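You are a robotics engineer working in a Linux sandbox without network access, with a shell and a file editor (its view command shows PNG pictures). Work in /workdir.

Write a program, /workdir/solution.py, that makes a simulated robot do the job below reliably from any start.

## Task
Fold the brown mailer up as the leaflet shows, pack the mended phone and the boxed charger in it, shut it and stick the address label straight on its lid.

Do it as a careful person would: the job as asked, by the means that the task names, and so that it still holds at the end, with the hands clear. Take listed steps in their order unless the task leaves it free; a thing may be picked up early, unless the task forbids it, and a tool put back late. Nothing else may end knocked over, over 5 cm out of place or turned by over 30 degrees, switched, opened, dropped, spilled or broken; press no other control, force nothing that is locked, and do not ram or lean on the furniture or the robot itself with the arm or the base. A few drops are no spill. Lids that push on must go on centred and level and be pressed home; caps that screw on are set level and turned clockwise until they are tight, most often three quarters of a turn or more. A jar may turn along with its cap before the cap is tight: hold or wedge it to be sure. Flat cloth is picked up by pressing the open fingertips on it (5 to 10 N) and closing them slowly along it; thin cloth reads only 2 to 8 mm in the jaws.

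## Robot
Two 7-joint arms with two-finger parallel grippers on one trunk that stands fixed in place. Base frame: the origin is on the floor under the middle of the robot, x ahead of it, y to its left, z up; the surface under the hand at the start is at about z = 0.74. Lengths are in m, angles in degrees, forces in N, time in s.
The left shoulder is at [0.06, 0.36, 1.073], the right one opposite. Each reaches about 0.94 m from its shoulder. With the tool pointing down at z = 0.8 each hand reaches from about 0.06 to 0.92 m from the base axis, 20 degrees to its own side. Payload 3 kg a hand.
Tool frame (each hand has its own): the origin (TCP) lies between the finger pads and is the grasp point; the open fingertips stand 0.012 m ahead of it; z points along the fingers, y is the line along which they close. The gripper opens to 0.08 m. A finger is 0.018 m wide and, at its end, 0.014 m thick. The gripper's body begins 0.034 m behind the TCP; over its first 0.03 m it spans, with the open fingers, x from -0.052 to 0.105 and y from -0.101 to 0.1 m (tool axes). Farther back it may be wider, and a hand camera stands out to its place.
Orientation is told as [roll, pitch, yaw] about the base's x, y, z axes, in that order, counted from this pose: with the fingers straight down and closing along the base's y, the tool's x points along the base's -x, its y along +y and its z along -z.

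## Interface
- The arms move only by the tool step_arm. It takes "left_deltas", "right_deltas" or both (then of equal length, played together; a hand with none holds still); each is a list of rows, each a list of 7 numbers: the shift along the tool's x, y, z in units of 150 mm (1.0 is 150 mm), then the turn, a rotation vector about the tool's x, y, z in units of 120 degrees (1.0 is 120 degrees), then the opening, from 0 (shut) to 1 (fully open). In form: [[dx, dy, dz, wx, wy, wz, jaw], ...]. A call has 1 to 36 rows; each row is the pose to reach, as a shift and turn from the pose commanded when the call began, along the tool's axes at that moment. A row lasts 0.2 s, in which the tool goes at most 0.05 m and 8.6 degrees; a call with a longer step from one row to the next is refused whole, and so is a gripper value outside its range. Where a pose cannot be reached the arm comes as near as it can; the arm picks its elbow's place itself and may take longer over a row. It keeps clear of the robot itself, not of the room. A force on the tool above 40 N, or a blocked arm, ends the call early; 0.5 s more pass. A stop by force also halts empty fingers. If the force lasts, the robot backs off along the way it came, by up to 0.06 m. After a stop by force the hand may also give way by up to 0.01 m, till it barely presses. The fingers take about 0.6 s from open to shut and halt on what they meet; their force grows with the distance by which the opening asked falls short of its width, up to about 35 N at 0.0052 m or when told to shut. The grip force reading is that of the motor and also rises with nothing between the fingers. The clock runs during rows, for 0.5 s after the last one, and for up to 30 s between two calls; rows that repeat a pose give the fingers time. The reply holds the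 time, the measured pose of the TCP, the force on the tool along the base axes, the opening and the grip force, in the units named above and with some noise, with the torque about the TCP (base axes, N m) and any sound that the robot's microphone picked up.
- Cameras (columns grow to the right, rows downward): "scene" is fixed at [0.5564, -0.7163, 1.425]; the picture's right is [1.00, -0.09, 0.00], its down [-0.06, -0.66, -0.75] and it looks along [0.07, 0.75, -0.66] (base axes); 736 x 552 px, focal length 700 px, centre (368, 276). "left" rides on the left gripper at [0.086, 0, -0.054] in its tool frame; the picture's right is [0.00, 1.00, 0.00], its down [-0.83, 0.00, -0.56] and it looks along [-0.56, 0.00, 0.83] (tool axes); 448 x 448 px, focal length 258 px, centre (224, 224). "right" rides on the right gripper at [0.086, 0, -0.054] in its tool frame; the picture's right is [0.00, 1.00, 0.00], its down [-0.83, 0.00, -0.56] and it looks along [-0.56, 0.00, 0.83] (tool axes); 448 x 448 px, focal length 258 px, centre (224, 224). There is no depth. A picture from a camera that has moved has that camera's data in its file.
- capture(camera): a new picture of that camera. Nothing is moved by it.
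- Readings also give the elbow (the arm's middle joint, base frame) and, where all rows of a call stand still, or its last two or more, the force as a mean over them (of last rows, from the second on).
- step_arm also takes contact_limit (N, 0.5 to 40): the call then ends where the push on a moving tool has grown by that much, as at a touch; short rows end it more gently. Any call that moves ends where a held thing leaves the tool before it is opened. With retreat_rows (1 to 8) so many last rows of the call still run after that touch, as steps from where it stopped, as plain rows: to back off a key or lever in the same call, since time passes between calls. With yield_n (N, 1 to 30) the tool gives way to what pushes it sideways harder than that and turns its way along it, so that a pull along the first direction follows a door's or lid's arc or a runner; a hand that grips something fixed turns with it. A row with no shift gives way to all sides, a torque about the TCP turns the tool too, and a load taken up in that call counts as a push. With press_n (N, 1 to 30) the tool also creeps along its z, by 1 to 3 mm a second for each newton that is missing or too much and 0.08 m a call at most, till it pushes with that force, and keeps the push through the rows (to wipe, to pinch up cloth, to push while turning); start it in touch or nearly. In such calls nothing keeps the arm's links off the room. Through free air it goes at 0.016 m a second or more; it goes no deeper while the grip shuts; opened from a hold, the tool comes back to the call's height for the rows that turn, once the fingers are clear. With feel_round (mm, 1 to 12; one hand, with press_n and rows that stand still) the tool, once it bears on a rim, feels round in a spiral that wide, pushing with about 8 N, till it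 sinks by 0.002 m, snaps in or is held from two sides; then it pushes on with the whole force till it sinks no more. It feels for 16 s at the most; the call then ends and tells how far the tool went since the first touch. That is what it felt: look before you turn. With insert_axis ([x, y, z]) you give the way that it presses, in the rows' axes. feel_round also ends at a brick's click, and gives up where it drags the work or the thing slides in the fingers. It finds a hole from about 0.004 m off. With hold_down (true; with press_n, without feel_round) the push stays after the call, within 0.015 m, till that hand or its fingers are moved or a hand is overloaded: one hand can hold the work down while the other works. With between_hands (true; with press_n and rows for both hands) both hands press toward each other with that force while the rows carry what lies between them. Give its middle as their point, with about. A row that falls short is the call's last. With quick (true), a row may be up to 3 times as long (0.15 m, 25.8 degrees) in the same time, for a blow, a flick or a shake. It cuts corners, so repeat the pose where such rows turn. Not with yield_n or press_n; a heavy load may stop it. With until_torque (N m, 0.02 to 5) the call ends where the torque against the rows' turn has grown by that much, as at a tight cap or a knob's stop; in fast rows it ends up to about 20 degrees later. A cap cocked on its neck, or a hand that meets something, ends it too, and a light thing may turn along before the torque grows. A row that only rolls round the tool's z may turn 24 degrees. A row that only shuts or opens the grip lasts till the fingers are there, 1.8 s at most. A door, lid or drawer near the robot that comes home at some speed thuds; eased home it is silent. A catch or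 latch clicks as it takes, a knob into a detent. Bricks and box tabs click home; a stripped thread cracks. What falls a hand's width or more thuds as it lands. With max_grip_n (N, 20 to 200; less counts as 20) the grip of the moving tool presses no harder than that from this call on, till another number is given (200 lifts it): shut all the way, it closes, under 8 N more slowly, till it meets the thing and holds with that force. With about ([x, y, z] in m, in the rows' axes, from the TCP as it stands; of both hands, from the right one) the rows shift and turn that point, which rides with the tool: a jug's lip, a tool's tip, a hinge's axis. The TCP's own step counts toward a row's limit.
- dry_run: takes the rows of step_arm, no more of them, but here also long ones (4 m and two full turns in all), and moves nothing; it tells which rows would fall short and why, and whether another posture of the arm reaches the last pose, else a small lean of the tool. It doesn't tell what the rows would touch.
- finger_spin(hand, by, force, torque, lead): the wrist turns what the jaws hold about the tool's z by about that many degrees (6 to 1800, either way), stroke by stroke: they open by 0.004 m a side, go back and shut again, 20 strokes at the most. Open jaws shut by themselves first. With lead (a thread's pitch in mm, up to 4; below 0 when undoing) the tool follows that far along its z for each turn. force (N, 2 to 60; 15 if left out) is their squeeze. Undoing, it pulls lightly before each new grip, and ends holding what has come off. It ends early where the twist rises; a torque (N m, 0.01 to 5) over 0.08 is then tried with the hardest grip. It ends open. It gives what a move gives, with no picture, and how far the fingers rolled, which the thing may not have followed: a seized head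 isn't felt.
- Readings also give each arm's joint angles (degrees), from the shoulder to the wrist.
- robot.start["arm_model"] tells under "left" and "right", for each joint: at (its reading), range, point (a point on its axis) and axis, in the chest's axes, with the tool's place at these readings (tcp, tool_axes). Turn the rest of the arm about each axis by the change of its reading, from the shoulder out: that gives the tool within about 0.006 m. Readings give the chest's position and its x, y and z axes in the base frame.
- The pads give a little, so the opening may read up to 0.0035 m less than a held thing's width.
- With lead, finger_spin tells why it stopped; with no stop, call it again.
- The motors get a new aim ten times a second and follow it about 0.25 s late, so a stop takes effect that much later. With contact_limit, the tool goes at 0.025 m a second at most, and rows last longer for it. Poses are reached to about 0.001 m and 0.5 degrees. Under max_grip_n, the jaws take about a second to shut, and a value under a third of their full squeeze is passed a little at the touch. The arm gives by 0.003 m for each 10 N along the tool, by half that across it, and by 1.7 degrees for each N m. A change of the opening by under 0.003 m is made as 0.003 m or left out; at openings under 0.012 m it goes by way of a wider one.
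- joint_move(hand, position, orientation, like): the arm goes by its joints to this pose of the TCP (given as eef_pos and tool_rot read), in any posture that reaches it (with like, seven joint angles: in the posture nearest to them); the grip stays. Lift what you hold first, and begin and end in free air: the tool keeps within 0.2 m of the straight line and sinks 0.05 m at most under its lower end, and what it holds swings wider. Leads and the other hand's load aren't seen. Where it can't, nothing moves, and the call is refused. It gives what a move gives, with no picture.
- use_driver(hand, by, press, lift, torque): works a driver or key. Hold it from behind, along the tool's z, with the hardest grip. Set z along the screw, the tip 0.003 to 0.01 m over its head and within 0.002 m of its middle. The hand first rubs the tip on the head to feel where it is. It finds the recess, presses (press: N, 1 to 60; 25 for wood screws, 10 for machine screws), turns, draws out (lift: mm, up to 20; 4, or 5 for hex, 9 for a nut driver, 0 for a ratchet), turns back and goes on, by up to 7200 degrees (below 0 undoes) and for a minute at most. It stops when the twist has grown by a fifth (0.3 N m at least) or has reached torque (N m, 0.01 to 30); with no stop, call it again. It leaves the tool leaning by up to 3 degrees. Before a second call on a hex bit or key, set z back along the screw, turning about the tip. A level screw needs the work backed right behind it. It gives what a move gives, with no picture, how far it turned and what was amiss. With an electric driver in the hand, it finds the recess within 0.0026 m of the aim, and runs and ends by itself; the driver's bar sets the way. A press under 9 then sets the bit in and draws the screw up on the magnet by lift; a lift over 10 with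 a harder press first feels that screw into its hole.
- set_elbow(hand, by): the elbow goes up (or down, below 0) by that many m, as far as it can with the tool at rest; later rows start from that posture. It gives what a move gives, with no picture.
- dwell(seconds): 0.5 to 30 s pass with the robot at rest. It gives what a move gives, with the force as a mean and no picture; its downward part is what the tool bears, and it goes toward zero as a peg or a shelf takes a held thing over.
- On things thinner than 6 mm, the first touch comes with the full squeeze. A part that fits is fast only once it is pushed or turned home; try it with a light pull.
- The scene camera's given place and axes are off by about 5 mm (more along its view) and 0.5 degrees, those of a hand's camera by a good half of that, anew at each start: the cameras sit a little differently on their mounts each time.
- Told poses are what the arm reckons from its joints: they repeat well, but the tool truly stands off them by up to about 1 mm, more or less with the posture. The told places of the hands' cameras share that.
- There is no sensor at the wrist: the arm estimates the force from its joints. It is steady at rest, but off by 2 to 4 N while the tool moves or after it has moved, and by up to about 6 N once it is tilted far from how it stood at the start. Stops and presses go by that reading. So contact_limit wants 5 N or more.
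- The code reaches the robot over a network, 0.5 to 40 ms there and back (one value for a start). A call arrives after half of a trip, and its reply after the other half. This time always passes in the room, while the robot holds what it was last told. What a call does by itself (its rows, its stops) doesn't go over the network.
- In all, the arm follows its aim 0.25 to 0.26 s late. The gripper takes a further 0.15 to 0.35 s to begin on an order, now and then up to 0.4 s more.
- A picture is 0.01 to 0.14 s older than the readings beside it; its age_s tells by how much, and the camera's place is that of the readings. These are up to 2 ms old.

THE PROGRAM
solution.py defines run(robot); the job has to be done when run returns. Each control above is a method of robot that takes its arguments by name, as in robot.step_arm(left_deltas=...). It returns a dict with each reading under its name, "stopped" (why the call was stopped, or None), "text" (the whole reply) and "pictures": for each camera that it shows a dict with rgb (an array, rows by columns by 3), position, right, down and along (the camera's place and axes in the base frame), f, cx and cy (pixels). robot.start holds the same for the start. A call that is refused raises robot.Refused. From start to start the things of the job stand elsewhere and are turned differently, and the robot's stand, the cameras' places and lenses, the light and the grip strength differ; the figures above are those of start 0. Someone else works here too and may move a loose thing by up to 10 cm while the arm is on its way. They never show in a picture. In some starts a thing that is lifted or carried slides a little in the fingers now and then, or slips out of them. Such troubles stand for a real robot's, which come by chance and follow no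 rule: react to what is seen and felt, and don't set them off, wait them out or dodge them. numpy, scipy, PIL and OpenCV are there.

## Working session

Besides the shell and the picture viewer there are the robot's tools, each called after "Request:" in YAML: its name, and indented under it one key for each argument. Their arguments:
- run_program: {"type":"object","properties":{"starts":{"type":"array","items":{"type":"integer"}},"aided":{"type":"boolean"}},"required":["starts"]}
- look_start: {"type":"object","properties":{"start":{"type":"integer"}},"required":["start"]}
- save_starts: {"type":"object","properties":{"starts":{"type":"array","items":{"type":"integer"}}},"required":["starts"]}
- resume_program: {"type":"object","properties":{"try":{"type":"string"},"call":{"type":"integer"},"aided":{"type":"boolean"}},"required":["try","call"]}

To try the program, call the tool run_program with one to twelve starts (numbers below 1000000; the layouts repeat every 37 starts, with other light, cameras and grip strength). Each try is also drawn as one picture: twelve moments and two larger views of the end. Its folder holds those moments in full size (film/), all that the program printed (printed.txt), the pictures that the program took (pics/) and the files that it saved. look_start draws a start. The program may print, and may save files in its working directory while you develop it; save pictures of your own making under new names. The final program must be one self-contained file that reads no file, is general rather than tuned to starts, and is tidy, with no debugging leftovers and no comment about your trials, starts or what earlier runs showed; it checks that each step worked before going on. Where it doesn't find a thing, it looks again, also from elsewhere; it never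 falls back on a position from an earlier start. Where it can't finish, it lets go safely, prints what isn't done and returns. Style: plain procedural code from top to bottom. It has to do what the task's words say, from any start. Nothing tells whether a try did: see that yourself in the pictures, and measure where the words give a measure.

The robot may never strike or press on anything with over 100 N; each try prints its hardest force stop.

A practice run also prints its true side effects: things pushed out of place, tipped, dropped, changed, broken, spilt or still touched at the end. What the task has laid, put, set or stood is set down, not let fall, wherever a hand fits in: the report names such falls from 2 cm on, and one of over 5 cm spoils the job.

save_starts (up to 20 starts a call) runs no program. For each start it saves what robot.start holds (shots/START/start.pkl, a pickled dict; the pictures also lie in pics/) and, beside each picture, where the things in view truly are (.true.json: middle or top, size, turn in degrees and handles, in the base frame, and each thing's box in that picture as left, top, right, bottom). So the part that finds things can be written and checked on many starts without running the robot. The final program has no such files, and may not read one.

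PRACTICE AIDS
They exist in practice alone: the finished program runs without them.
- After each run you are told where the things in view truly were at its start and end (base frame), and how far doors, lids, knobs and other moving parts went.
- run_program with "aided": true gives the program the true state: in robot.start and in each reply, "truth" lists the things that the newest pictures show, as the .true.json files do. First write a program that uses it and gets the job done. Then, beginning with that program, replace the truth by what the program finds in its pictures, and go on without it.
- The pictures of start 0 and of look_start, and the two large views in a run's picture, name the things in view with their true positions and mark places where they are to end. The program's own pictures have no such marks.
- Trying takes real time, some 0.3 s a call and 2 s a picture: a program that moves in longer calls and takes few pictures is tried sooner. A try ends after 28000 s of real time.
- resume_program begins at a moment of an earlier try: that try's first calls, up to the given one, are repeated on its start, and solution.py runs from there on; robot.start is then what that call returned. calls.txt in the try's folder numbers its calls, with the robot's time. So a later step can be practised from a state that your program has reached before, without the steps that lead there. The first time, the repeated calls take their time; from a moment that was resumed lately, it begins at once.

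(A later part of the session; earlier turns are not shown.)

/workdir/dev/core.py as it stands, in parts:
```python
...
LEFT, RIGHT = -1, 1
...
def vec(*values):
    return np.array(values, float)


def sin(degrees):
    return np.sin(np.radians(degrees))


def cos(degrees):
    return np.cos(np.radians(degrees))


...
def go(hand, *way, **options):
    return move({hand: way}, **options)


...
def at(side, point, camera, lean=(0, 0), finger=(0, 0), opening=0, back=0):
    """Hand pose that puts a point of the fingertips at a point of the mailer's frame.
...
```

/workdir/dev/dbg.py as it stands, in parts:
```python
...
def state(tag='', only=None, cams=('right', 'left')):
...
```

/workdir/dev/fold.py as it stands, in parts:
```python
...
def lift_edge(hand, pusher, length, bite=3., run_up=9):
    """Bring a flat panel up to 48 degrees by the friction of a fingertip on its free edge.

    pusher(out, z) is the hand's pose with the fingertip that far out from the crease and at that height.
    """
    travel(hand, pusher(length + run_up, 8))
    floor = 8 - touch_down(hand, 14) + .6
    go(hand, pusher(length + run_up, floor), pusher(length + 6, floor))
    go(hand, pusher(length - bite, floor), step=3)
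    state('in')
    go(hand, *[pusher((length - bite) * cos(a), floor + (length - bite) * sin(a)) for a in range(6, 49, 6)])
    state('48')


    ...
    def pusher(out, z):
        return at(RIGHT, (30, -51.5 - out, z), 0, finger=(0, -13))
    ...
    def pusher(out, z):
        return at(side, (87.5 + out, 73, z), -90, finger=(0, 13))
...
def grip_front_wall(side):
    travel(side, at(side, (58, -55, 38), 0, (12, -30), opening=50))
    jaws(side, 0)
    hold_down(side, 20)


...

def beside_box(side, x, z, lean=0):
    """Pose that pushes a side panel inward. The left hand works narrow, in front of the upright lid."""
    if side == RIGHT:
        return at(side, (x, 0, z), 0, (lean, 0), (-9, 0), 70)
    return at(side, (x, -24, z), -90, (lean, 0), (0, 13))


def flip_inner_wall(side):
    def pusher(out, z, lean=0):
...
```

```bash
cd /workdir && cat dev/play.py && ls dev
```

```text
import sys,time; sys.path.insert(0,'/workdir/dev')
import sim
for f in ('core','dbg','x','fold','lid'): exec(compile(open(f'/workdir/dev/{f}.py').read(),f,'exec'))
STRICT=False
def begin(st=None,**kw):
    r=sim.Robot(st,**kw); start(r); true_frame(); return r
EARS={"front wall":(87,87),**{f"{a} {b} ear":(90,90 if b=="back" else 95) for a in("left","right") for b in("front","back")}}
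HALF={"front wall":89,"back wall":89,**{f"right {b}":90 for b in("front ear","back ear","outer wall","wall top","inner wall")}}
BOX={**HALF,**{f"left {b}":90 for b in("front ear","back ear","outer wall","wall top","inner wall")}}
exec(sys.argv[1])
arm.py
core.py
dbg.py
e1.py
e2.py
e3.py
e4.py
e5.py
e6.py
fold.py
lib0.py
lid.py
maps.py
near.py
play.py
sim.py
states
t0.py
tools.py
x.py
x2.py
```

```bash
cd /workdir && cat dev/sim.py && ls dev/states runs && cat pr.sh
```

```text
"""Rough replica (floating hands) with the robot's API, for designing paths."""
import numpy as np, mujoco, cv2, pickle, os
from scipy.spatial.transform import Rotation as Rot
from scipy.spatial import ConvexHull
R0 = np.diag([-1., 1., -1.])
def rect(x0, x1, y0, y1): return [(x0, y0), (x1, y0), (x1, y1), (x0, y1)]
PAN = {'base': (None, None, None, 0, [rect(-82, 82, -51.5, 51.5)] + [[(s * x, y) for x, y in r] for s in (1, -1) for r in (rect(82, 87, 11, 51.5), rect(82, 87, -51.5, -11), rect(87, 91, -51.5, 51.5))]),
       'front wall': ('base', (0, -51.5), (-1, 0, 0), 175, [rect(-87.5, -10, -109.5, -51.5), rect(10, 87.5, -109.5, -51.5), rect(-10, 10, -100, -51.5)]),
       'back wall': ('base', (0, 51.5), (1, 0, 0), 175, [rect(-87.5, 87.5, 51.5, 109.4)]),
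       'lid': ('back wall', (0, 109.4), (1, 0, 0), 159, [rect(-79.5, 79.5, 109.4, 209.1)]),
       'tuck flap': ('lid', (0, 209.1), (1, 0, 0), 149, [[(-74.5, 209.1), (74.5, 209.1), (74.5, 239), (68.6, 253), (54.5, 259), (-54.5, 259), (-68.6, 253), (-74.5, 239)]])}
for s, n in ((1, 'right'), (-1, 'left')):
    m = lambda P, t=1: [[(s * x, t * y) for x, y in P]]
    ear = [(87.5, 54), (135, 54), (135, 90), (110, 106), (87.5, 107)]
    PAN[n + ' front ear'] = ('front wall', (s * 87.5, -54), (0, -s, 0), 53, m(ear, -1))
    PAN[n + ' back ear'] = ('back wall', (s * 87.5, 54), (0, -s, 0), 53, m(ear))
    PAN[n + ' outer wall'] = ('base', (s * 91, 0), (0, -s, 0), 103, m(rect(91, 149, -52, 52)))
    PAN[n + ' wall top'] = (n + ' outer wall', (s * 149, 0), (0, -s, 0), 100, m(rect(149, 155.6, -48, 48)))
    PAN[n + ' inner wall'] = (n + ' wall top', (s * 155.6, 0), (0, -s, 0), 96, m([(155.6, -48), (211.5, -45.5), (211.5, 45.5), (155.6, 48)]) + m(rect(211.5, 214, -8, 8)))
    PAN[n + ' lid wing'] = ('lid', (s * 79.5, 111), (0, -s, 0), 91, m([(79.5, 111), (100, 120), (117, 138), (128, 153), (128, 183), (79.5, 202)]))
def box(x0, x1, y0, y1, z0, z1): return [(x, y, z) for x in (x0, x1) for y in (y0, y1) for z in (z0, z1)]
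def cyl(r, z0, z1, cx=0, cy=0): return [(cx + r * np.cos(a), cy + r * np.sin(a), z) for a in np.arange(12) * np.pi / 6 for z in (z0, z1)]
CAM = [tuple(np.array([86, 0, -54]) + Rot.from_euler('y', -34, degrees=True).apply(p)) for p in box(-18, 18, -18, 18, -24, 4)]
HAND = {'body': box(-19, 19, -97, 97, -34, -36) + box(-26, 26, -101, 101, -42, -60) + box(-31, 31, -85, 85, -70, -100) + box(-20, 20, -102, 102, -60, -100),
        'sensor': box(-52, -30, -18, 18, -80, -40), 'camera': CAM, 'stalk': [(x, y, z + d) for x, z in ((28, -98), (90, -66)) for y in (-6, 6) for d in (-6, 6)],
        'link7': cyl(44, -100, -250), 'knob': box(-20, 20, 0, 90, -112, -150)}
FING = {'pad': box(-9, 9, 0, 13, -7, 12), 'slant': [(x, y, z) for x in (-9, 9) for y, z in ((6, -7), (13, -7), (15, -23), (24, -23))], 'mount': box(-10, 10, 10, 24, -34, -23)}
def build(mu_t, mu_c, mu_f):
    assets, S = [], {}
    def geom(name, pts, o=(0, 0, 0), extra=''):
        P = (np.array(pts, float) - o) / 1000; S[name] = P
        lo, hi = P.min(0), P.max(0)
        if len(P) == 8 and all(len(np.unique(P[:, i].round(6))) == 2 for i in range(3)):
            S[name] = P - (lo + hi) / 2
            return f'<geom name="{name}" type="box" pos="{" ".join(map(str, (lo + hi) / 2))}" size="{" ".join(map(str, (hi - lo) / 2))}" {extra}/>'
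        assets.append(f'<mesh name="{name}" vertex="{" ".join(map(str, P.ravel()))}"/>')
        return f'<geom name="{name}" type="mesh" mesh="{name}" {extra}/>'
    def panel(n, po):
        par, piv, ax, L, polys = PAN[n]; o = np.array([*(piv or (0, 0)), 1.5])
        x = f'<body name="{n}" pos="{" ".join(map(str, (o - po) / 1000))}">'
        x += '<freejoint name="mailer"/>' if par is None else f'<joint name="{n}" axis="{" ".join(map(str, ax))}" stiffness="{.4 * L / 175}" damping="{.004 * L / 175}" armature="2e-5" range="-100 172" frictionloss="{.003 * L / 175}"/>'
        for i, p in enumerate(polys): x += geom(f'{n}#{i}', [(a, b, z) for a, b in p for z in (0, 3)], o, f'density="170" friction="{mu_c}"')
        return x + ''.join(panel(k, o) for k in PAN if PAN[k][0] == n) + '</body>'
    w = panel('base', np.zeros(3))
    for h, ct in (('left', 2), ('right', 4)):
        e = f'contype="{ct}" conaffinity="{7 - ct}" density="1" '
        w += f'<body name="{h}" gravcomp="1"><freejoint name="{h}"/><inertial pos="0 0 0" mass="3" diaginertia=".03 .03 .03"/>' + ''.join(geom(f'{h[0].upper()}.{k}', v, extra=e + 'friction=".6"') for k, v in HAND.items())
        for s in (1, -1):
            w += f'<body name="{h}{s}" gravcomp="1"><joint name="{h}{s}" type="slide" axis="0 {s} 0" range="0 .04" damping="150"/><inertial pos="0 0 0" mass=".1" diaginertia="1e-4 1e-4 1e-4"/>'
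            w += ''.join(geom(f'{h[0].upper()}.{k}{"+" if s > 0 else "-"}', [(x, s * y, z) for x, y, z in v], extra=e + f'friction="{mu_f}"') for k, v in FING.items()) + '</body>'
        w += '</body>'
    for n, sz, ms in (('mended phone', (25, 59, 8.5), .1), ('boxed charger', (26, 37, 9.5), .05)):
        w += f'<body name="{n}"><freejoint name="{n}"/>' + geom(n, box(-sz[0], sz[0], -sz[1], sz[1], -sz[2], sz[2]), extra=f'mass="{ms}" friction=".5"') + '</body>'
    xml = f'''<mujoco><option timestep=".001" integrator="implicitfast" cone="elliptic" impratio="10"/><default><geom solref=".003 1" solimp=".98 .995 .001"/></default><asset>{"".join(assets)}</asset>
    <worldbody><geom name="table" type="box" pos=".925 0 .69" size=".5 1 .05" friction="{mu_t}" priority="1"/>{w}</worldbody>
    <equality>{"".join(f'<joint joint1="{h}1" joint2="{h}-1" solref=".004 1"/>' for h in ("left", "right"))}</equality></mujoco>'''
    return mujoco.MjModel.from_xml_string(xml)
class Refused(Exception): pass
class Robot:
    Refused = Refused
    def __init__(s, state=None, at=(.52, -.06, -90), mu_t=.6, mu_c=.55, mu_f=.6, angles=None, lock=None):
        s.m = m = build(mu_t, mu_c, mu_f); s.d = d = mujoco.MjData(m); s.sim = True
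        s.hn = [n for n in PAN if n != 'base']; s.hq = np.array([m.joint(n).qposadr[0] for n in s.hn])
        s.put('mailer', (at[0], at[1], .7415), Rot.from_euler('z', at[2], degrees=True).as_matrix())
        s.put('mended phone', (.5, .6, .7485), np.eye(3)); s.put('boxed charger', (.7, .6, .7495), np.eye(3))
        s.cmd = {'left': [np.array([.54, .25, 1.03]), R0, 1.], 'right': [np.array([.6, -.25, 1.]), R0, 1.]}
        for h in s.cmd:
            s.put(h, *s.cmd[h][:2])
            for k in (1, -1): d.joint(f'{h}{k}').qpos = .04
        s.push = {'left': np.zeros(3), 'right': np.zeros(3)}; s.rest = np.zeros(16); s.peak = np.zeros(16); s.age = np.zeros(16); s.hj = np.array([m.joint(n).id for n in s.hn]); s.hl = np.array([PAN[n][3] for n in s.hn]); s.aim = {h: list(c) for h, c in s.cmd.items()}; s.grip = {h: 21 for h in s.cmd}
        if state:
            z = pickle.load(open(f'/workdir/dev/states/{state}.pkl', 'rb')); d.qpos[:] = z['q']; s.rest = z['rest']; s.peak = z['peak']; s.age = z['age']; s.cmd = z['cmd']; s.push = z['push']; s.aim = z['aim']
        for n, (a, r) in (angles or {}).items(): i = s.hn.index(n); d.qpos[s.hq[i]] = np.radians(a); s.rest[i] = r; s.peak[i] = abs(r) / .6 + 13.5
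        s.lock = lock or (z.get('lock') if state else None) or {}
        for n, a in s.lock.items():
            j = m.joint(n); i = s.hn.index(n); j.range[:] = np.radians([a - .2, a + .2]); m.jnt_solref[j.id] = (.003, 1); d.qpos[s.hq[i]] = np.radians(a); s.rest[i] = a; s.peak[i] = 150
        s.F = {h: np.zeros(3) for h in s.cmd}; s.creep = z['creep'] if state else {h: np.zeros(3) for h in s.cmd}; s.touch = {}; s.frames = []; s.film = 0
        mujoco.mj_forward(m, d); s.run(.1); s.start = s.reply()
    def put(s, n, p, R): s.d.joint(n).qpos[:] = [*p, *Rot.from_matrix(R).as_quat(scalar_first=True)]
    def save(s, name):
        os.makedirs('/workdir/dev/states', exist_ok=True)
        pickle.dump(dict(lock=s.lock, q=s.d.qpos.copy(), rest=s.rest, creep=s.creep, peak=s.peak, age=s.age, cmd=s.cmd, push=s.push, aim=s.aim), open(f'/workdir/dev/states/{name}.pkl', 'wb'))
    def pose(s, h): b = s.d.body(h); return b.xpos.copy(), b.xmat.reshape(3, 3).copy()
    def run(s, T, goal=None, lim=40, F0=None):
        m, d = s.m, s.d; n = max(1, round(T / .005)); a0 = {h: list(a) for h, a in s.aim.items()}
        rv = {h: Rot.from_matrix(g[1] @ a0[h][1].T).as_rotvec() for h, g in (goal or {}).items()}
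        for i in range(n):
            for h in s.cmd:
                if goal and h in goal:
                    t = (i + 1) / n; s.aim[h][0] = a0[h][0] + t * (goal[h][0] - a0[h][0]); s.aim[h][1] = cv2.Rodrigues(rv[h] * t)[0] @ a0[h][1]
                pn = np.linalg.norm(s.push[h])
                if pn:
                    u = s.push[h] / pn; s.creep[h] += u * np.clip((pn + s.F[h] @ u) * .002, -.02, .02) * .005
                    if s.creep[h] @ u > .015: s.creep[h] = u * .015
                s.aim[h][2] += np.clip(s.cmd[h][2] - s.aim[h][2], -.005 / .6, .005 / .6)
            th = np.degrees(d.qpos[s.hq])
            s.peak = np.maximum(s.peak, np.abs(th)); work = np.abs(th - s.rest) > .6 * (.4 * s.peak + 8.1)
            s.age = np.where(work & (s.peak > 25), s.age + (1 - s.age) * .005 / 2.5, s.age); gain = .6 * (1 + .14 * s.age)
            s.rest = np.maximum(s.rest, np.where(th > 0, gain * (th - 13.5), -200)); s.rest = np.minimum(s.rest, np.where(th < 0, gain * (th + 13.5), 200))
            s.rest = np.where((th >= 0) & (s.rest > th + 14.5), th + 14.5, np.where((th <= 0) & (s.rest < th - 14.5), th - 14.5, s.rest))
            pk = np.maximum(s.peak, 13.5)
            m.jnt_stiffness[s.hj] = s.hl / 175 * .22 * np.interp(pk, (13.5, 20, 34, 62, 85, 117, 150), (1, .96, .87, .77, .68, .6, .52)) * (1 - .25 * s.age) / np.radians(.4 * pk + 8.1)
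            m.qpos_spring[s.hq] = np.radians(s.rest)
            for k in range(5):
                for h in s.cmd:
                    b = d.body(h); R = b.xmat.reshape(3, 3); j = d.joint(h); e = s.aim[h][0] + s.creep[h] - b.xpos; z = R[:, 2]
                    F = 6667 * e - 3334 * z * (z @ e); s.F[h] += .05 * (-F + 220 * j.qvel[:3] - s.F[h])
                    E = s.aim[h][1] @ R.T
                    b.xfrc_applied[:3] = F - 220 * j.qvel[:3]
                    b.xfrc_applied[3:] = 33.7 * .5 * np.array([E[2, 1] - E[1, 2], E[0, 2] - E[2, 0], E[1, 0] - E[0, 1]]) - 1.8 * R @ j.qvel[3:]
                    for q in (1, -1):
                        jj = d.joint(f'{h}{q}'); jj.qfrc_applied = min(s.grip[h], max(-s.grip[h], 13000 * (s.aim[h][2] * .04 - (.002 if s.aim[h][2] == 0 else 0) - jj.qpos[0])))
                mujoco.mj_step(m, d)
            if i % 10 == 0: s.log()
            for h in (goal or {}):
                if np.linalg.norm(s.F[h]) > 40: return f'{h} hand: force passed its limit at 40 N'
                if F0 and np.linalg.norm(s.F[h] - F0[h]) > lim: return 'the push grew by as much as was asked'
    def log(s):
        f = np.zeros(6); acc = {}
        for i in range(s.d.ncon):
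            c = s.d.contact[i]; k = tuple(sorted(s.m.geom(g).name.split('#')[0] for g in c.geom)); mujoco.mj_contactForce(s.m, s.d, i, f); acc[k] = acc.get(k, 0) + f[0]
        for k, v in acc.items(): s.touch[k] = max(s.touch.get(k, 0), v)
    def contacts(s, lim=1.):
        sh = lambda n: n if n[1] == '.' or ' ' not in n else ''.join(w[0] for w in n.split()[:-1]) + n.split()[-1][:2]
        o = ' '.join(f'{sh(a)}/{sh(b)}={v:.0f}' for (a, b), v in sorted(s.touch.items()) if v > lim and not ('table' in (a, b) and a[1] != '.') and not (a[1:5] == '.pad' and a[0] == getattr(s, 'quiet', ''))); s.touch = {}; return o
    def truth(s):
        out = [dict(name='brown mailer ' + n, now=round(float(np.degrees(s.d.qpos[q])), 1), moves='turns') for n, q in zip(s.hn, s.hq)]
        for n, b in (('brown mailer', 'base'), ('mended phone',) * 2, ('boxed charger',) * 2):
            p, R = s.pose(b); out.append(dict(name=n, centre=p, yaw=round(float(np.degrees(np.arctan2(R[1, 0], R[0, 0]))), 1), tilt=round(float(np.degrees(np.arccos(min(1, R[2, 2]))))))) 
        return out
    def reply(s, stopped=None):
        r = dict(stopped=stopped, text='', clock=s.d.time, truth=s.truth(), pictures={c: {} for c in ('left', 'right', 'scene')})
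        for h in s.cmd:
            p, R = s.pose(h); r[h + '_eef_pos'] = p; r[h + '_tool_rot'] = Rot.from_matrix(R @ R0).as_euler('xyz', degrees=True)
            r[h + '_wrist_force'] = s.F[h].copy(); r[h + '_finger_gap'] = float(2 * s.d.joint(h + '1').qpos[0])
        return r
    def capture(s, camera): return s.reply()
    def joint_move(s, hand, position, orientation, like):
        s.cmd[hand][:2] = np.array(position), Rot.from_euler('xyz', orientation, degrees=True).as_matrix() @ R0; s.push[hand] = np.zeros(3); s.creep[hand] = np.zeros(3)
        stop = s.run(1.5, {hand: s.cmd[hand]}); s.run(.15); return s.reply(stop)
    def dwell(s, seconds): s.run(min(seconds, 4)); return s.reply()
    def step_arm(s, left_deltas=None, right_deltas=None, contact_limit=None, press_n=None, hold_down=False, insert_axis=None, max_grip_n=None):
        rows = {h: r for h, r in (('left', left_deltas), ('right', right_deltas)) if r}; c0 = {h: list(s.cmd[h]) for h in rows}; F0 = {h: s.F[h].copy() for h in rows}; stop = None
        for h in rows:
            s.push[h] = np.zeros(3); s.aim[h][0] = s.aim[h][0] + s.creep[h]; s.creep[h] = np.zeros(3)
            if max_grip_n: s.grip[h] = min(35, max_grip_n)
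        for i in range(len(next(iter(rows.values())))):
            T = .2
            for h, r in rows.items():
                r = np.array(r[i]); p, R = c0[h][0] + c0[h][1] @ r[:3] * .15, c0[h][1] @ Rot.from_rotvec(np.radians(r[3:6] * 120)).as_matrix()
                dist = np.linalg.norm(p - s.cmd[h][0])
                if dist > .0501: raise Refused('step too long')
                if contact_limit: T = max(T, dist / .025)
                if dist < 1e-6 and r[6] != s.cmd[h][2]: T = max(T, .7)
                s.cmd[h] = [p, R, r[6]]
                if press_n: s.push[h] = c0[h][1] @ np.array(insert_axis or (0, 0, 1.)) * press_n
            stop = s.run(T, {h: s.cmd[h] for h in rows}, contact_limit or 99, F0 if contact_limit else None)
            if s.film and i % s.film == s.film - 1: s.snap()
            if stop: break
        if stop or press_n:
            for h in rows:
                s.cmd[h][:2] = s.pose(h)
                if stop: s.push[h] *= 0; s.aim[h][:2] = s.pose(h); s.creep[h] *= 0
        s.run(.25)
        if press_n and not hold_down:
            for h in rows: s.push[h] *= 0
        return s.reply(stop)
    view = dict(az=-90, el=25, c=(0, 30, 50), w=420)
    def snap(s, tag='', **kw): s.frames.append(render(s.m, s.d, tag, **{**s.view, **kw}))
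    def sheet(s, most=16, cols=4, f="/workdir/view/a.png"):
        fr = s.frames if len(s.frames) <= most else [s.frames[int(i)] for i in np.linspace(0, len(s.frames) - 1, most)]
        fr = fr + [fr[0] * 0] * (-len(fr) % cols); cv2.imwrite(f, np.vstack([np.hstack(fr[i:i + cols]) for i in range(0, len(fr), cols)])); s.frames = []
_H = {}
def render(m, d, tag, az, el, c, w, size=(400, 300), frame=None):
    """orthographic; az = direction (mailer frame) from which it is seen"""
    b = d.body('base'); yaw = np.arctan2(b.xmat[3], b.xmat[0]); o = np.array([*b.xpos[:2], .74]); M = Rot.from_euler('z', yaw).as_matrix()
    a, e = np.radians([az, el]); out = np.array([np.cos(a) * np.cos(e), np.sin(a) * np.cos(e), np.sin(e)]); rt = np.array([-np.sin(a), np.cos(a), 0]); A = np.array([rt, -np.cross(out, rt), out])
    img = np.full((size[1], size[0], 3), 235, np.uint8); zb = np.full(size[::-1], -1e9); idb = np.zeros(size[::-1], int); k = size[0] / w
    for g in range(1, m.ngeom):
        if g not in _H:
            P = np.array(box(-1, 1, -1, 1, -1, 1)) * m.geom_size[g] if m.geom_type[g] == 6 else m.mesh_vert[m.mesh_vertadr[m.geom_dataid[g]]:][:m.mesh_vertnum[m.geom_dataid[g]]].astype(float)
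            _H[g] = P, ConvexHull(P)
        P, H = _H[g]; R = d.geom_xmat[g].reshape(3, 3); Q = (((P @ R.T + d.geom_xpos[g] - o) @ M) * 1000 - c) @ A.T * k + [size[0] / 2, size[1] / 2, 0]; N = H.equations[:, :3] @ R.T @ M @ A.T; nm = m.geom(g).name
        col = np.array((230, 170, 150) if nm[:2] == 'L.' else (150, 150, 235) if nm[:2] == 'R.' else (90, 190, 90) if nm[:4] in ('mend', 'boxe') else (90, 160, 215))
        for t, n in zip(H.simplices, N):
            if n[2] < .02: continue
            T = Q[t]; x0, y0 = np.maximum(T[:, :2].min(0).astype(int), 0); x1, y1 = np.minimum(T[:, :2].max(0).astype(int) + 2, size)
            if x1 <= x0 or y1 <= y0: continue
            mk = np.zeros((y1 - y0, x1 - x0), np.uint8); cv2.fillConvexPoly(mk, ((T[:, :2] - [x0, y0]) * 16).astype(np.int32), 1, shift=4)
            yy, xx = np.mgrid[y0:y1, x0:x1]; z = np.clip(T[0, 2] - (n[0] * (xx - T[0, 0]) + n[1] * (yy - T[0, 1])) / n[2], T[:, 2].min(), T[:, 2].max()); ok = (mk > 0) & (z > zb[y0:y1, x0:x1])
            zb[y0:y1, x0:x1][ok] = z[ok]; idb[y0:y1, x0:x1][ok] = m.geom_bodyid[g]; img[y0:y1, x0:x1][ok] = col * (.65 + .35 * n @ np.array([.4, -.6, .69]))
    img[:-1, :-1][(idb[1:, :-1] != idb[:-1, :-1]) | (idb[:-1, 1:] != idb[:-1, :-1])] = 40
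    cv2.putText(img, f'{tag} {d.time:.1f}', (3, 14), 0, .45, (0, 0, 0)); img[-1] = img[:, -1] = 0
    return img
dev/states:
up.pkl
up2.pkl
up3.pkl

runs:
003_start0
004_start2
005_start2
006_start2
007_start2
008_start2
009_start2
010_start2
011_start2
012_start2
013_start2
014_start2
015_start2
016_start2
017_start2
018_start2
019_start2
020_start2
021_start2
022_start2
023_start2
024_start2
025_start2
026_start2
027_start2
028_start2
029_start2
030_start2
031_start2
032_start2
033_start2
034_start2
035_start2
036_start2
037_start2
038_start2
039_start2
040_start2
041_start2
042_start2
043_start2
044_start2
045_start2
046_start2
#!/bin/bash
# pr.sh [from] [to]: compact print of the newest run
f=$(ls -d /workdir/runs/* | tail -1)/printed.txt; sed -n "${1:-1},${2:-999}p" $f | sed 's/ .bea=8[789]//g;s/ | d=/ /;s/dyaw=//;s/tilt=//;s/  */ /g' | cut -c1-150
```

```bash
cd /workdir && sed -n '/^def bend_lid_back/,/^def roll_side/p' runs/046_start2/solution.py; sed -n '/^def flip_inner_wall/,/^def hold_back/p' runs/046_start2/solution.py | head -80; tail -30 runs/046_start2/solution.py; ls runs/046_start2 start0/pics
```

```text
def bend_lid_back():
    def pusher(angle):
        return at(RIGHT, (62, 50 + 72 * sin(angle), 61 + 72 * cos(angle)), -90, (np.interp(angle, (0, 60), (30, 0)), -90), (-9, 0))
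    travel(RIGHT, pusher(-35), 170)
    go(RIGHT, *[pusher(a) for a in range(-25, 96, 10)])
    state('lid')
    go(RIGHT, *[pusher(a) for a in range(85, 0, -12)])
    state('rest')


def pin_wall_top(side):
    travel(side, at(side, (88, -10, 68), -90, (0, 0), (0, 46.5), 80))
    touch_down(side, 14, 8)
    hold_down(side, 25)


def ease_back_wall(degrees):
    place = measured(LEFT)[0]
    go(LEFT, *[(None, None, None)] * 8, press_n=7, insert_axis=list(map(float, aim[LEFT][1].T @ vec(0, 0, -1))))
    print('   unloaded', (measured(LEFT)[0] - place) @ frame['axes'], force(LEFT) @ frame['axes'])
    fine('unloaded', RIGHT)
    go(LEFT, (aim[LEFT][0] + frame['axes'] @ vec(0, 45.6, 37) * np.radians(degrees), None, None), (None, None, None), step=1)
    print('   eased', (measured(LEFT)[0] - place) @ frame['axes'], force(LEFT) @ frame['axes'])
def fine(tag, side=RIGHT):
    c = NAME[side][0]; names = [c + n for n in 'owa wto iwa fea bea'.split()] + ['bwa', 'fwa']
    T = truth(('right', 'left')); A = {short(n): t['now'] for n, t in T.items() if 'moves' in t and 'mailer' in n}; m = T.get('brown mailer')
    print(tag, ' '.join(f'{k}={A[k]:.1f}' for k in names if k in A), 'sum %.1f' % sum(A.get(k, 0) for k in names[:3]), local(measured(side)[0]), 'gap %.1f' % gap(side), (force(side) @ frame['axes']).round(), local(vec(*m['centre']) * 1000).round()[:2] if m else '')

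def run(the_robot):
    start(Counted(the_robot, 292))
    try:
        true_frame()
        aim[LEFT] = (*measured(LEFT), 80)
        lock_side(RIGHT)
        mark('locked'); true_frame()
        pin_wall_top(RIGHT)
        go(LEFT, raised(aim[LEFT], 40))
        state('released')
        mark('left'); true_frame()
        flip_inner_wall(LEFT)
        lift_outer_wall(LEFT)
        mark('lock'); true_frame()
        lock_side(LEFT)
    except Trouble as t: print("TROUBLE", t)
def flip_inner_wall(side):
    def pusher(out, z, lean=0):
        return at(side, (155.6 + out, 0, z), 0, (lean, 0), (-9, 0), 76)
    lift_edge(side, pusher, 56)
    go(side, pusher(0, 40), step=5)
    state('90')
    go(side, *[pusher(42 * cos(a), 3 + 42 * sin(a), (a - 90) / 3.5) for a in range(100, 161, 10)], pusher(-35.6, 18, 21))
    touch_down(side, 10, 8)
    hold_down(side, 30)
    state('170')


def lift_outer_wall(side):
    def pusher(out, z):
        return at(side, (91 + out, 0, z), 0, (0, 0), (-9, 0), 60)
    lift_edge(side, pusher, 66, run_up=48)
    go(side, pusher(2, 46), *[(None, None, None)] * 10, step=6)
    state('90')
    go(side, pusher(59, 40), pusher(84, 40), step=10)
    state('rest')


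def roll_side(side, y=-12):
    def on_inner(angle, height):
        hinge = vec(np.interp(angle, (235, 270), (90, 84.5)), np.interp(angle, (235, 270), (66, 62)))
        span = vec(93, height) - hinge - 35 * vec(cos(angle), sin(angle)) - 1.5 * vec(sin(angle), -cos(angle))
        return clamp(93, height, np.degrees(np.arctan2(-span[1], span[0])), np.hypot(*span))
    def clamp(x, z, lean, opening):
        return at(side, (x, y, z), -90, (lean, 0), (0, -opening / 2), opening)
    travel(side, clamp(162, 62, 35, 80))
    go(side, clamp(140, 28, 35, 80), clamp(120, 36, 35, 80), clamp(93, 45, 35, 80), step=8)
    state('90')
    go(side, *[clamp(93, 45, 35, o) for o in (70, 60, 52, 52)])
    go(side, *[on_inner(*p) for p in np.linspace((185, 45), (230, 35), 10)])
    fine('230', side)
    mark('230')
    if side == RIGHT:
        ease_back_wall(5)
        fine('eased', side)
    go(side, *[on_inner(*p) for p in np.linspace((230, 35), (268, 27), 9)])
    fine('268', side)
    go(side, at(side, (88, y, 27), -90, opening=7), (None, None, None))
    jaws(side, 11)
    go(side, raised(aim[side], -7))
    fine('squeezed', side)


def lock_side(side):
    roll_side(side)
    mark('rolled')
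    for _ in range(3):
        for opening, newtons in ((11, 20), (0, 10), (10, 30)):
            go(side, *[(None, None, opening)] * 10, press_n=newtons, hold_down=True)
            fine('pressed', side)
        if 'click' in reading['text']:
            break
    jaws(side, 30)
    go(side, raised(aim[side], 70))
    fine('rest', side)


def bend_lid_back():
    def pusher(angle):
        return at(RIGHT, (62, 50 + 72 * sin(angle), 61 + 72 * cos(angle)), -90, (np.interp(angle, (0, 60), (30, 0)), -90), (-9, 0))
    travel(RIGHT, pusher(-35), 170)
    go(RIGHT, *[pusher(a) for a in range(-25, 96, 10)])
    state('lid')
    go(RIGHT, *[pusher(a) for a in range(85, 0, -12)])
    state('rest')


def pin_wall_top(side):
    travel(side, at(side, (88, -10, 68), -90, (0, 0), (0, 46.5), 80))
    touch_down(side, 14, 8)
    hold_down(side, 25)


def ease_back_wall(degrees):
    place = measured(LEFT)[0]
    go(LEFT, *[(None, None, None)] * 8, press_n=7, insert_axis=list(map(float, aim[LEFT][1].T @ vec(0, 0, -1))))


def ease_back_wall(degrees):
    place = measured(LEFT)[0]
    go(LEFT, *[(None, None, None)] * 8, press_n=7, insert_axis=list(map(float, aim[LEFT][1].T @ vec(0, 0, -1))))
    print('   unloaded', (measured(LEFT)[0] - place) @ frame['axes'], force(LEFT) @ frame['axes'])
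    fine('unloaded', RIGHT)
    go(LEFT, (aim[LEFT][0] + frame['axes'] @ vec(0, 45.6, 37) * np.radians(degrees), None, None), (None, None, None), step=1)
    print('   eased', (measured(LEFT)[0] - place) @ frame['axes'], force(LEFT) @ frame['axes'])
def fine(tag, side=RIGHT):
    c = NAME[side][0]; names = [c + n for n in 'owa wto iwa fea bea'.split()] + ['bwa', 'fwa']
    T = truth(('right', 'left')); A = {short(n): t['now'] for n, t in T.items() if 'moves' in t and 'mailer' in n}; m = T.get('brown mailer')
    print(tag, ' '.join(f'{k}={A[k]:.1f}' for k in names if k in A), 'sum %.1f' % sum(A.get(k, 0) for k in names[:3]), local(measured(side)[0]), 'gap %.1f' % gap(side), (force(side) @ frame['axes']).round(), local(vec(*m['centre']) * 1000).round()[:2] if m else '')

def run(the_robot):
    start(Counted(the_robot, 292))
    try:
        true_frame()
        aim[LEFT] = (*measured(LEFT), 80)
        lock_side(RIGHT)
        mark('locked'); true_frame()
        pin_wall_top(RIGHT)
        go(LEFT, raised(aim[LEFT], 40))
        state('released')
        mark('left'); true_frame()
        flip_inner_wall(LEFT)
        lift_outer_wall(LEFT)
        mark('lock'); true_frame()
        lock_side(LEFT)
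    except Trouble as t: print("TROUBLE", t)
runs/046_start2:
calls.txt
film
film.png
pics
printed.txt
solution.py

start0/pics:
000_left.json
000_left.png
000_right.json
000_right.png
000_scene.json
000_scene.png
```

View /workdir/start0/pics/000_scene.png

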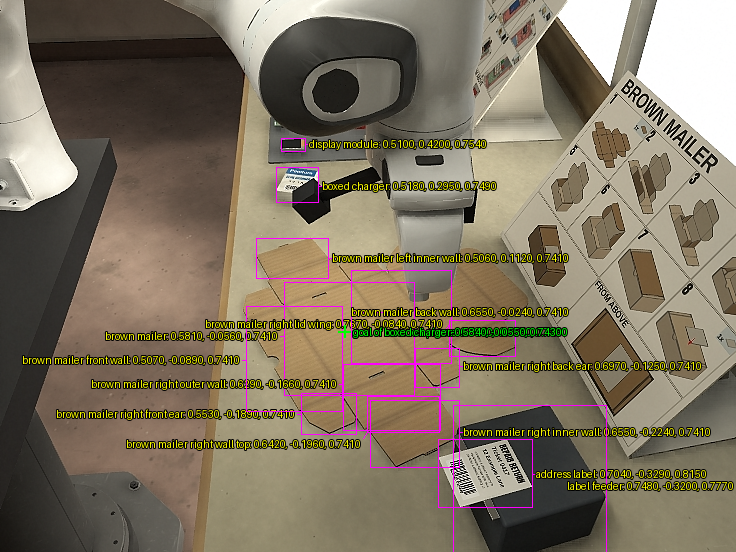

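```bash
cd /workdir && python3 - <<'E'
import re
s=open('dev/fold.py').read()
old=s[s.index('def beside_box'):s.index('def flip_inner_wall')]
new='''def beside_box(side, x, z, lean=0):
    """Pose that pushes a side panel inward. The left hand leans forward, clear of the upright lid."""
    if side == RIGHT:
        return at(side, (x, 0, z), 0, (lean, 0), (-9, 0), 70)
    return at(side, (x, -41, z), 0, (np.hypot(lean, 20), np.degrees(np.arctan2(-20, lean))), (-9, 13))


'''
s=s.replace(old,new)
s=s.replace("at(side, (58, -55, 38), 0, (12, -30), opening=50)","at(side, (58, -55, 38), 0, (12, -30), opening=50)")
open('dev/fold.py','w').write(s)
E
python3 dev/play.py "
r=begin(lock=HALF,angles={'left front ear':(88,95),'left back ear':(88,90)}); r.view.update(az=-150,el=25,c=(-80,0,70),w=420)
pin_wall_top(RIGHT); flip_inner_wall(LEFT); lift_outer_wall(LEFT); r.sheet(8,4)" | cut -c1-230
```

```text
in: bwa=89 fwa=89 lbea=90 lfea=95 rbea=90 rfea=90 riwa=90 rowa=90 rwto=90 | d=(1,0,1) dyaw=0 tilt=0 | L[-14   0   0] R[ 3  0 25]   | L.pad-/liwa=17 L.pad-/table=6 R.pad+/rwto=25
48: bwa=89 fwa=89 lbea=90 lfea=95 liwa=43 lwto=4 rbea=90 rfea=90 riwa=90 rowa=90 rwto=90 | d=(1,0,2) dyaw=0 tilt=0 | L[-11   1  10] R[ 2  0 25]   | L.pad-/liwa=19 R.pad+/rwto=25
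   STOP left hand: force passed its limit at 40 N
90: bwa=89 fwa=89 lbea=90 lfea=95 liwa=54 lwto=5 rbea=90 rfea=90 riwa=90 rowa=90 rwto=90 | d=(1,-0,1) dyaw=0 tilt=0 | L[-3  2  4] R[ 2  0 25]   | L.pad-/liwa=39 R.pad+/rwto=25
   STOP left hand: force passed its limit at 40 N
170: bwa=89 fwa=89 lbea=90 lfea=95 liwa=72 rbea=90 rfea=90 riwa=90 rowa=90 rwto=90 | d=(1,-0,2) dyaw=0 tilt=0 | L[-11   2  30] R[ 2  0 25]   | L.pad-/liwa=40 R.pad+/rwto=25
   STOP left hand: force passed its limit at 40 N
   STOP left hand: force passed its limit at 40 N
in: bwa=89 fwa=89 lbea=90 lfea=95 liwa=69 lwto=3 rbea=90 rfea=90 riwa=90 rowa=90 rwto=90 | d=(1,-0,1) dyaw=0 tilt=0 | L[-2  2  4] R[ 1  0 25]   | L.mount+/liwa=38 L.pad-/liwa=30 L.pad-/table=6 L.slant+/liwa=16 R.pad+/rwto=25
48: bwa=89 fwa=89 lbea=90 lfea=95 liwa=110 lowa=6 lwto=5 rbea=90 rfea=90 riwa=90 rowa=90 rwto=90 | d=(2,0,2) dyaw=-0 tilt=0 | R[ 2  0 25]   | L.mount+/liwa=38 L.pad+/liwa=23 L.pad-/liwa=26 L.slant+/liwa=6 L.slant-/liwa=5 R.pad+/rw
90: bwa=89 fwa=89 lbea=90 lfea=95 liwa=77 rbea=90 rfea=90 riwa=90 rowa=90 rwto=90 | d=(2,0,2) dyaw=-0 tilt=0 | R[ 1  0 25]   | L.pad-/liwa=1 R.pad+/rwto=25
rest: bwa=89 fwa=89 lbea=90 lfea=95 liwa=45 rbea=90 rfea=90 riwa=90 rowa=90 rwto=90 | d=(2,0,2) dyaw=-0 tilt=0 | R[ 1  0 25]   | R.pad+/rwto=25
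```

```bash
cd /workdir && python3 dev/play.py "
r=begin(lock=HALF,angles={'left front ear':(88,95),'left back ear':(88,90)}); r.view.update(az=-90,el=0,c=(-170,0,50),w=150)
pin_wall_top(RIGHT)
side=LEFT
def pusher(out, z, lean=0): return beside_box(side, 155.6 + out, z, lean)
lift_edge(side, pusher, 56)
for o in (30,25,20,15,10,0):
    s=go(side, pusher(o, 40), step=5); state(str(o),'liw lwt'); r.snap(az=180)
    if s: break
r.sheet(8,4)" | cut -c1-230
```

```text
in: bwa=89 fwa=89 lbea=90 lfea=95 rbea=90 rfea=90 riwa=90 rowa=90 rwto=90 | d=(1,0,1) dyaw=0 tilt=0 | L[-14   0   0] R[ 3  0 25]   | L.pad-/liwa=17 L.pad-/table=6 R.pad+/rwto=25
48: bwa=89 fwa=89 lbea=90 lfea=95 liwa=43 lwto=4 rbea=90 rfea=90 riwa=90 rowa=90 rwto=90 | d=(1,0,2) dyaw=0 tilt=0 | L[-11   1  10] R[ 2  0 25]   | L.pad-/liwa=19 R.pad+/rwto=25
30: liwa=53 lwto=0 | d=(1,0,2) dyaw=0 tilt=0 | L[-16   2  19] R[ 2  0 25]   | L.pad-/liwa=26 R.pad+/rwto=25
25: liwa=59 lwto=-0 | d=(1,-0,2) dyaw=0 tilt=0 | L[-19   2  29] R[ 2  0 25]   | L.pad-/liwa=37 R.pad+/rwto=25
   STOP left hand: force passed its limit at 40 N
20: liwa=55 lwto=4 | d=(1,-0,1) dyaw=0 tilt=0 | L[-3  2  3] R[ 2  0 25]   | L.pad-/liwa=41 R.pad+/rwto=25
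```

View /workdir/view/a.png

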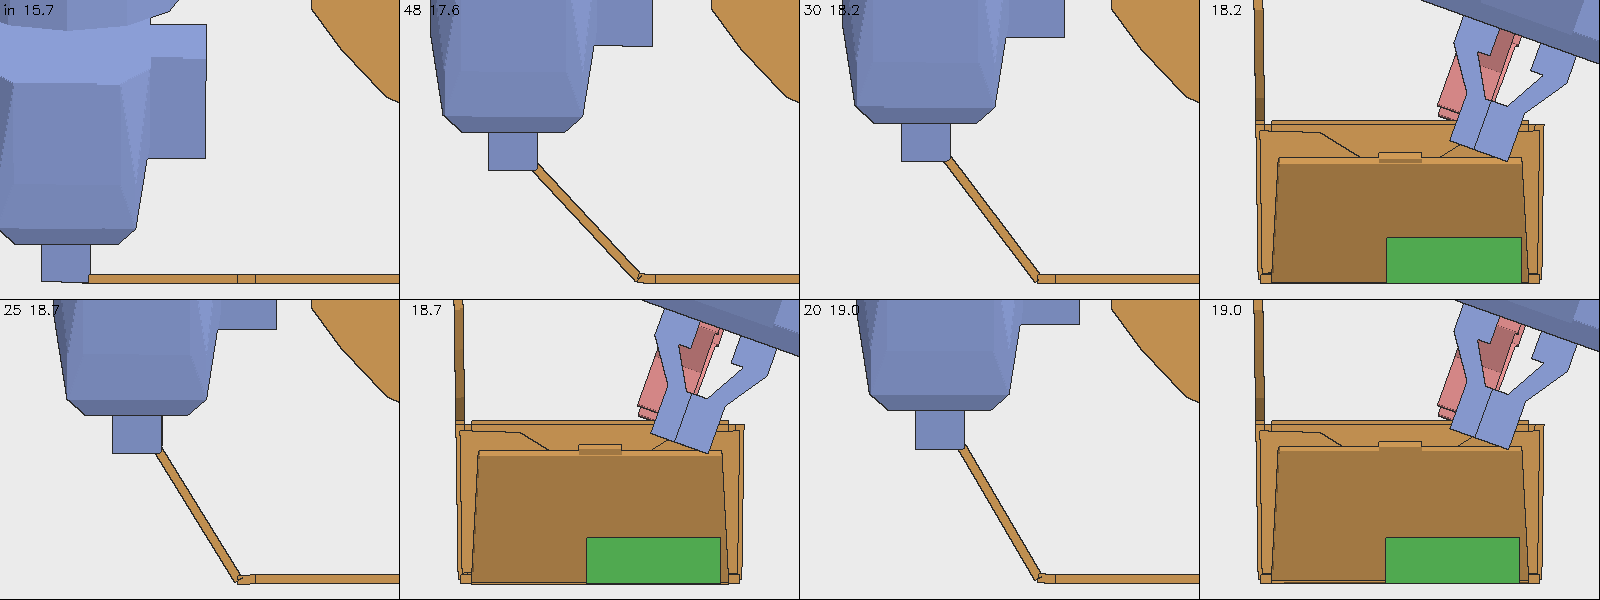

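```bash
cd /workdir && python3 - <<'E'
s=open('dev/fold.py').read()
s=s.replace('''    go(hand, *[pusher((length - bite) * cos(a), floor + (length - bite) * sin(a)) for a in range(6, 49, 6)])
    state('48')
''','''    arc = [vec(0, floor) + (length - bite) * vec(cos(a), sin(a)) for a in range(6, 55, 6)]
    go(hand, *[pusher(*point) for point in arc], pusher(*arc[-1] + (5, -4)), pusher(*arc[-1] + (7, -11)))
    state('48')
''')
open('dev/fold.py','w').write(s)
E
python3 dev/play.py "
r=begin(lock=HALF,angles={'left front ear':(88,95),'left back ear':(88,90)}); r.view.update(az=-150,el=25,c=(-80,0,70),w=420)
pin_wall_top(RIGHT); flip_inner_wall(LEFT); lift_outer_wall(LEFT); r.sheet(8,4)" | sed 's/bwa=89 fwa=89//;s/rbea.*rwto=90//' | cut -c1-230
```

```text
in:  lbea=90 lfea=95  | d=(1,0,1) dyaw=0 tilt=0 | L[-14   0   0] R[ 3  0 25]   | L.pad-/liwa=17 L.pad-/table=6 R.pad+/rwto=25
48:  lbea=90 lfea=95 liwa=40  | d=(1,0,2) dyaw=0 tilt=0 | L[-22   1  17] R[ 2  0 25]   | L.pad-/liwa=28 R.pad+/rwto=25
   STOP left hand: force passed its limit at 40 N
90:  lbea=90 lfea=95 liwa=39 lwto=4  | d=(1,-0,1) dyaw=0 tilt=0 | L[-4  1  2] R[ 2  0 25]   | L.pad-/liwa=39 R.pad+/rwto=25
   STOP left hand: force passed its limit at 40 N
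   STOP left hand: force passed its limit at 40 N
170:  lbea=90 lfea=95 liwa=44 lwto=3  | d=(1,-0,1) dyaw=0 tilt=0 | L[-3  1  2] R[ 2  0 25]   | L.pad-/liwa=40 R.pad+/rwto=25
   STOP left hand: force passed its limit at 40 N
   STOP left hand: force passed its limit at 40 N
in:  lbea=90 lfea=95 liwa=68 lwto=3  | d=(5,-0,1) dyaw=0 tilt=0 | L[-2  2  4] R[ 2  0 25]   | L.mount+/liwa=40 L.pad+/liwa=16 L.pad-/liwa=3 L.pad-/table=6 L.slant+/liwa=16 L.slant-/liwa=14 R.pad+/rwto=34
48:  lbea=90 lfea=95 liwa=105 lowa=22 lwto=6  | d=(5,0,1) dyaw=0 tilt=0 | L[-3 -1  1] R[ 1  0 25]   | L.mount+/liwa=36 L.pad+/liwa=4 L.pad-/liwa=7 L.slant+/liwa=6 R.pad+/rwto=25
90:  lbea=90 lfea=95 liwa=133 lowa=12 lwto=4  | d=(5,0,1) dyaw=0 tilt=0 | R[ 0  0 25]   | L.pad-/liwa=3 R.pad+/rwto=25
rest:  lbea=90 lfea=95 liwa=83 lowa=8  | d=(5,0,2) dyaw=0 tilt=0 | R[ 0  0 25]   | L.pad-/liwa=5 R.pad+/rwto=25
```

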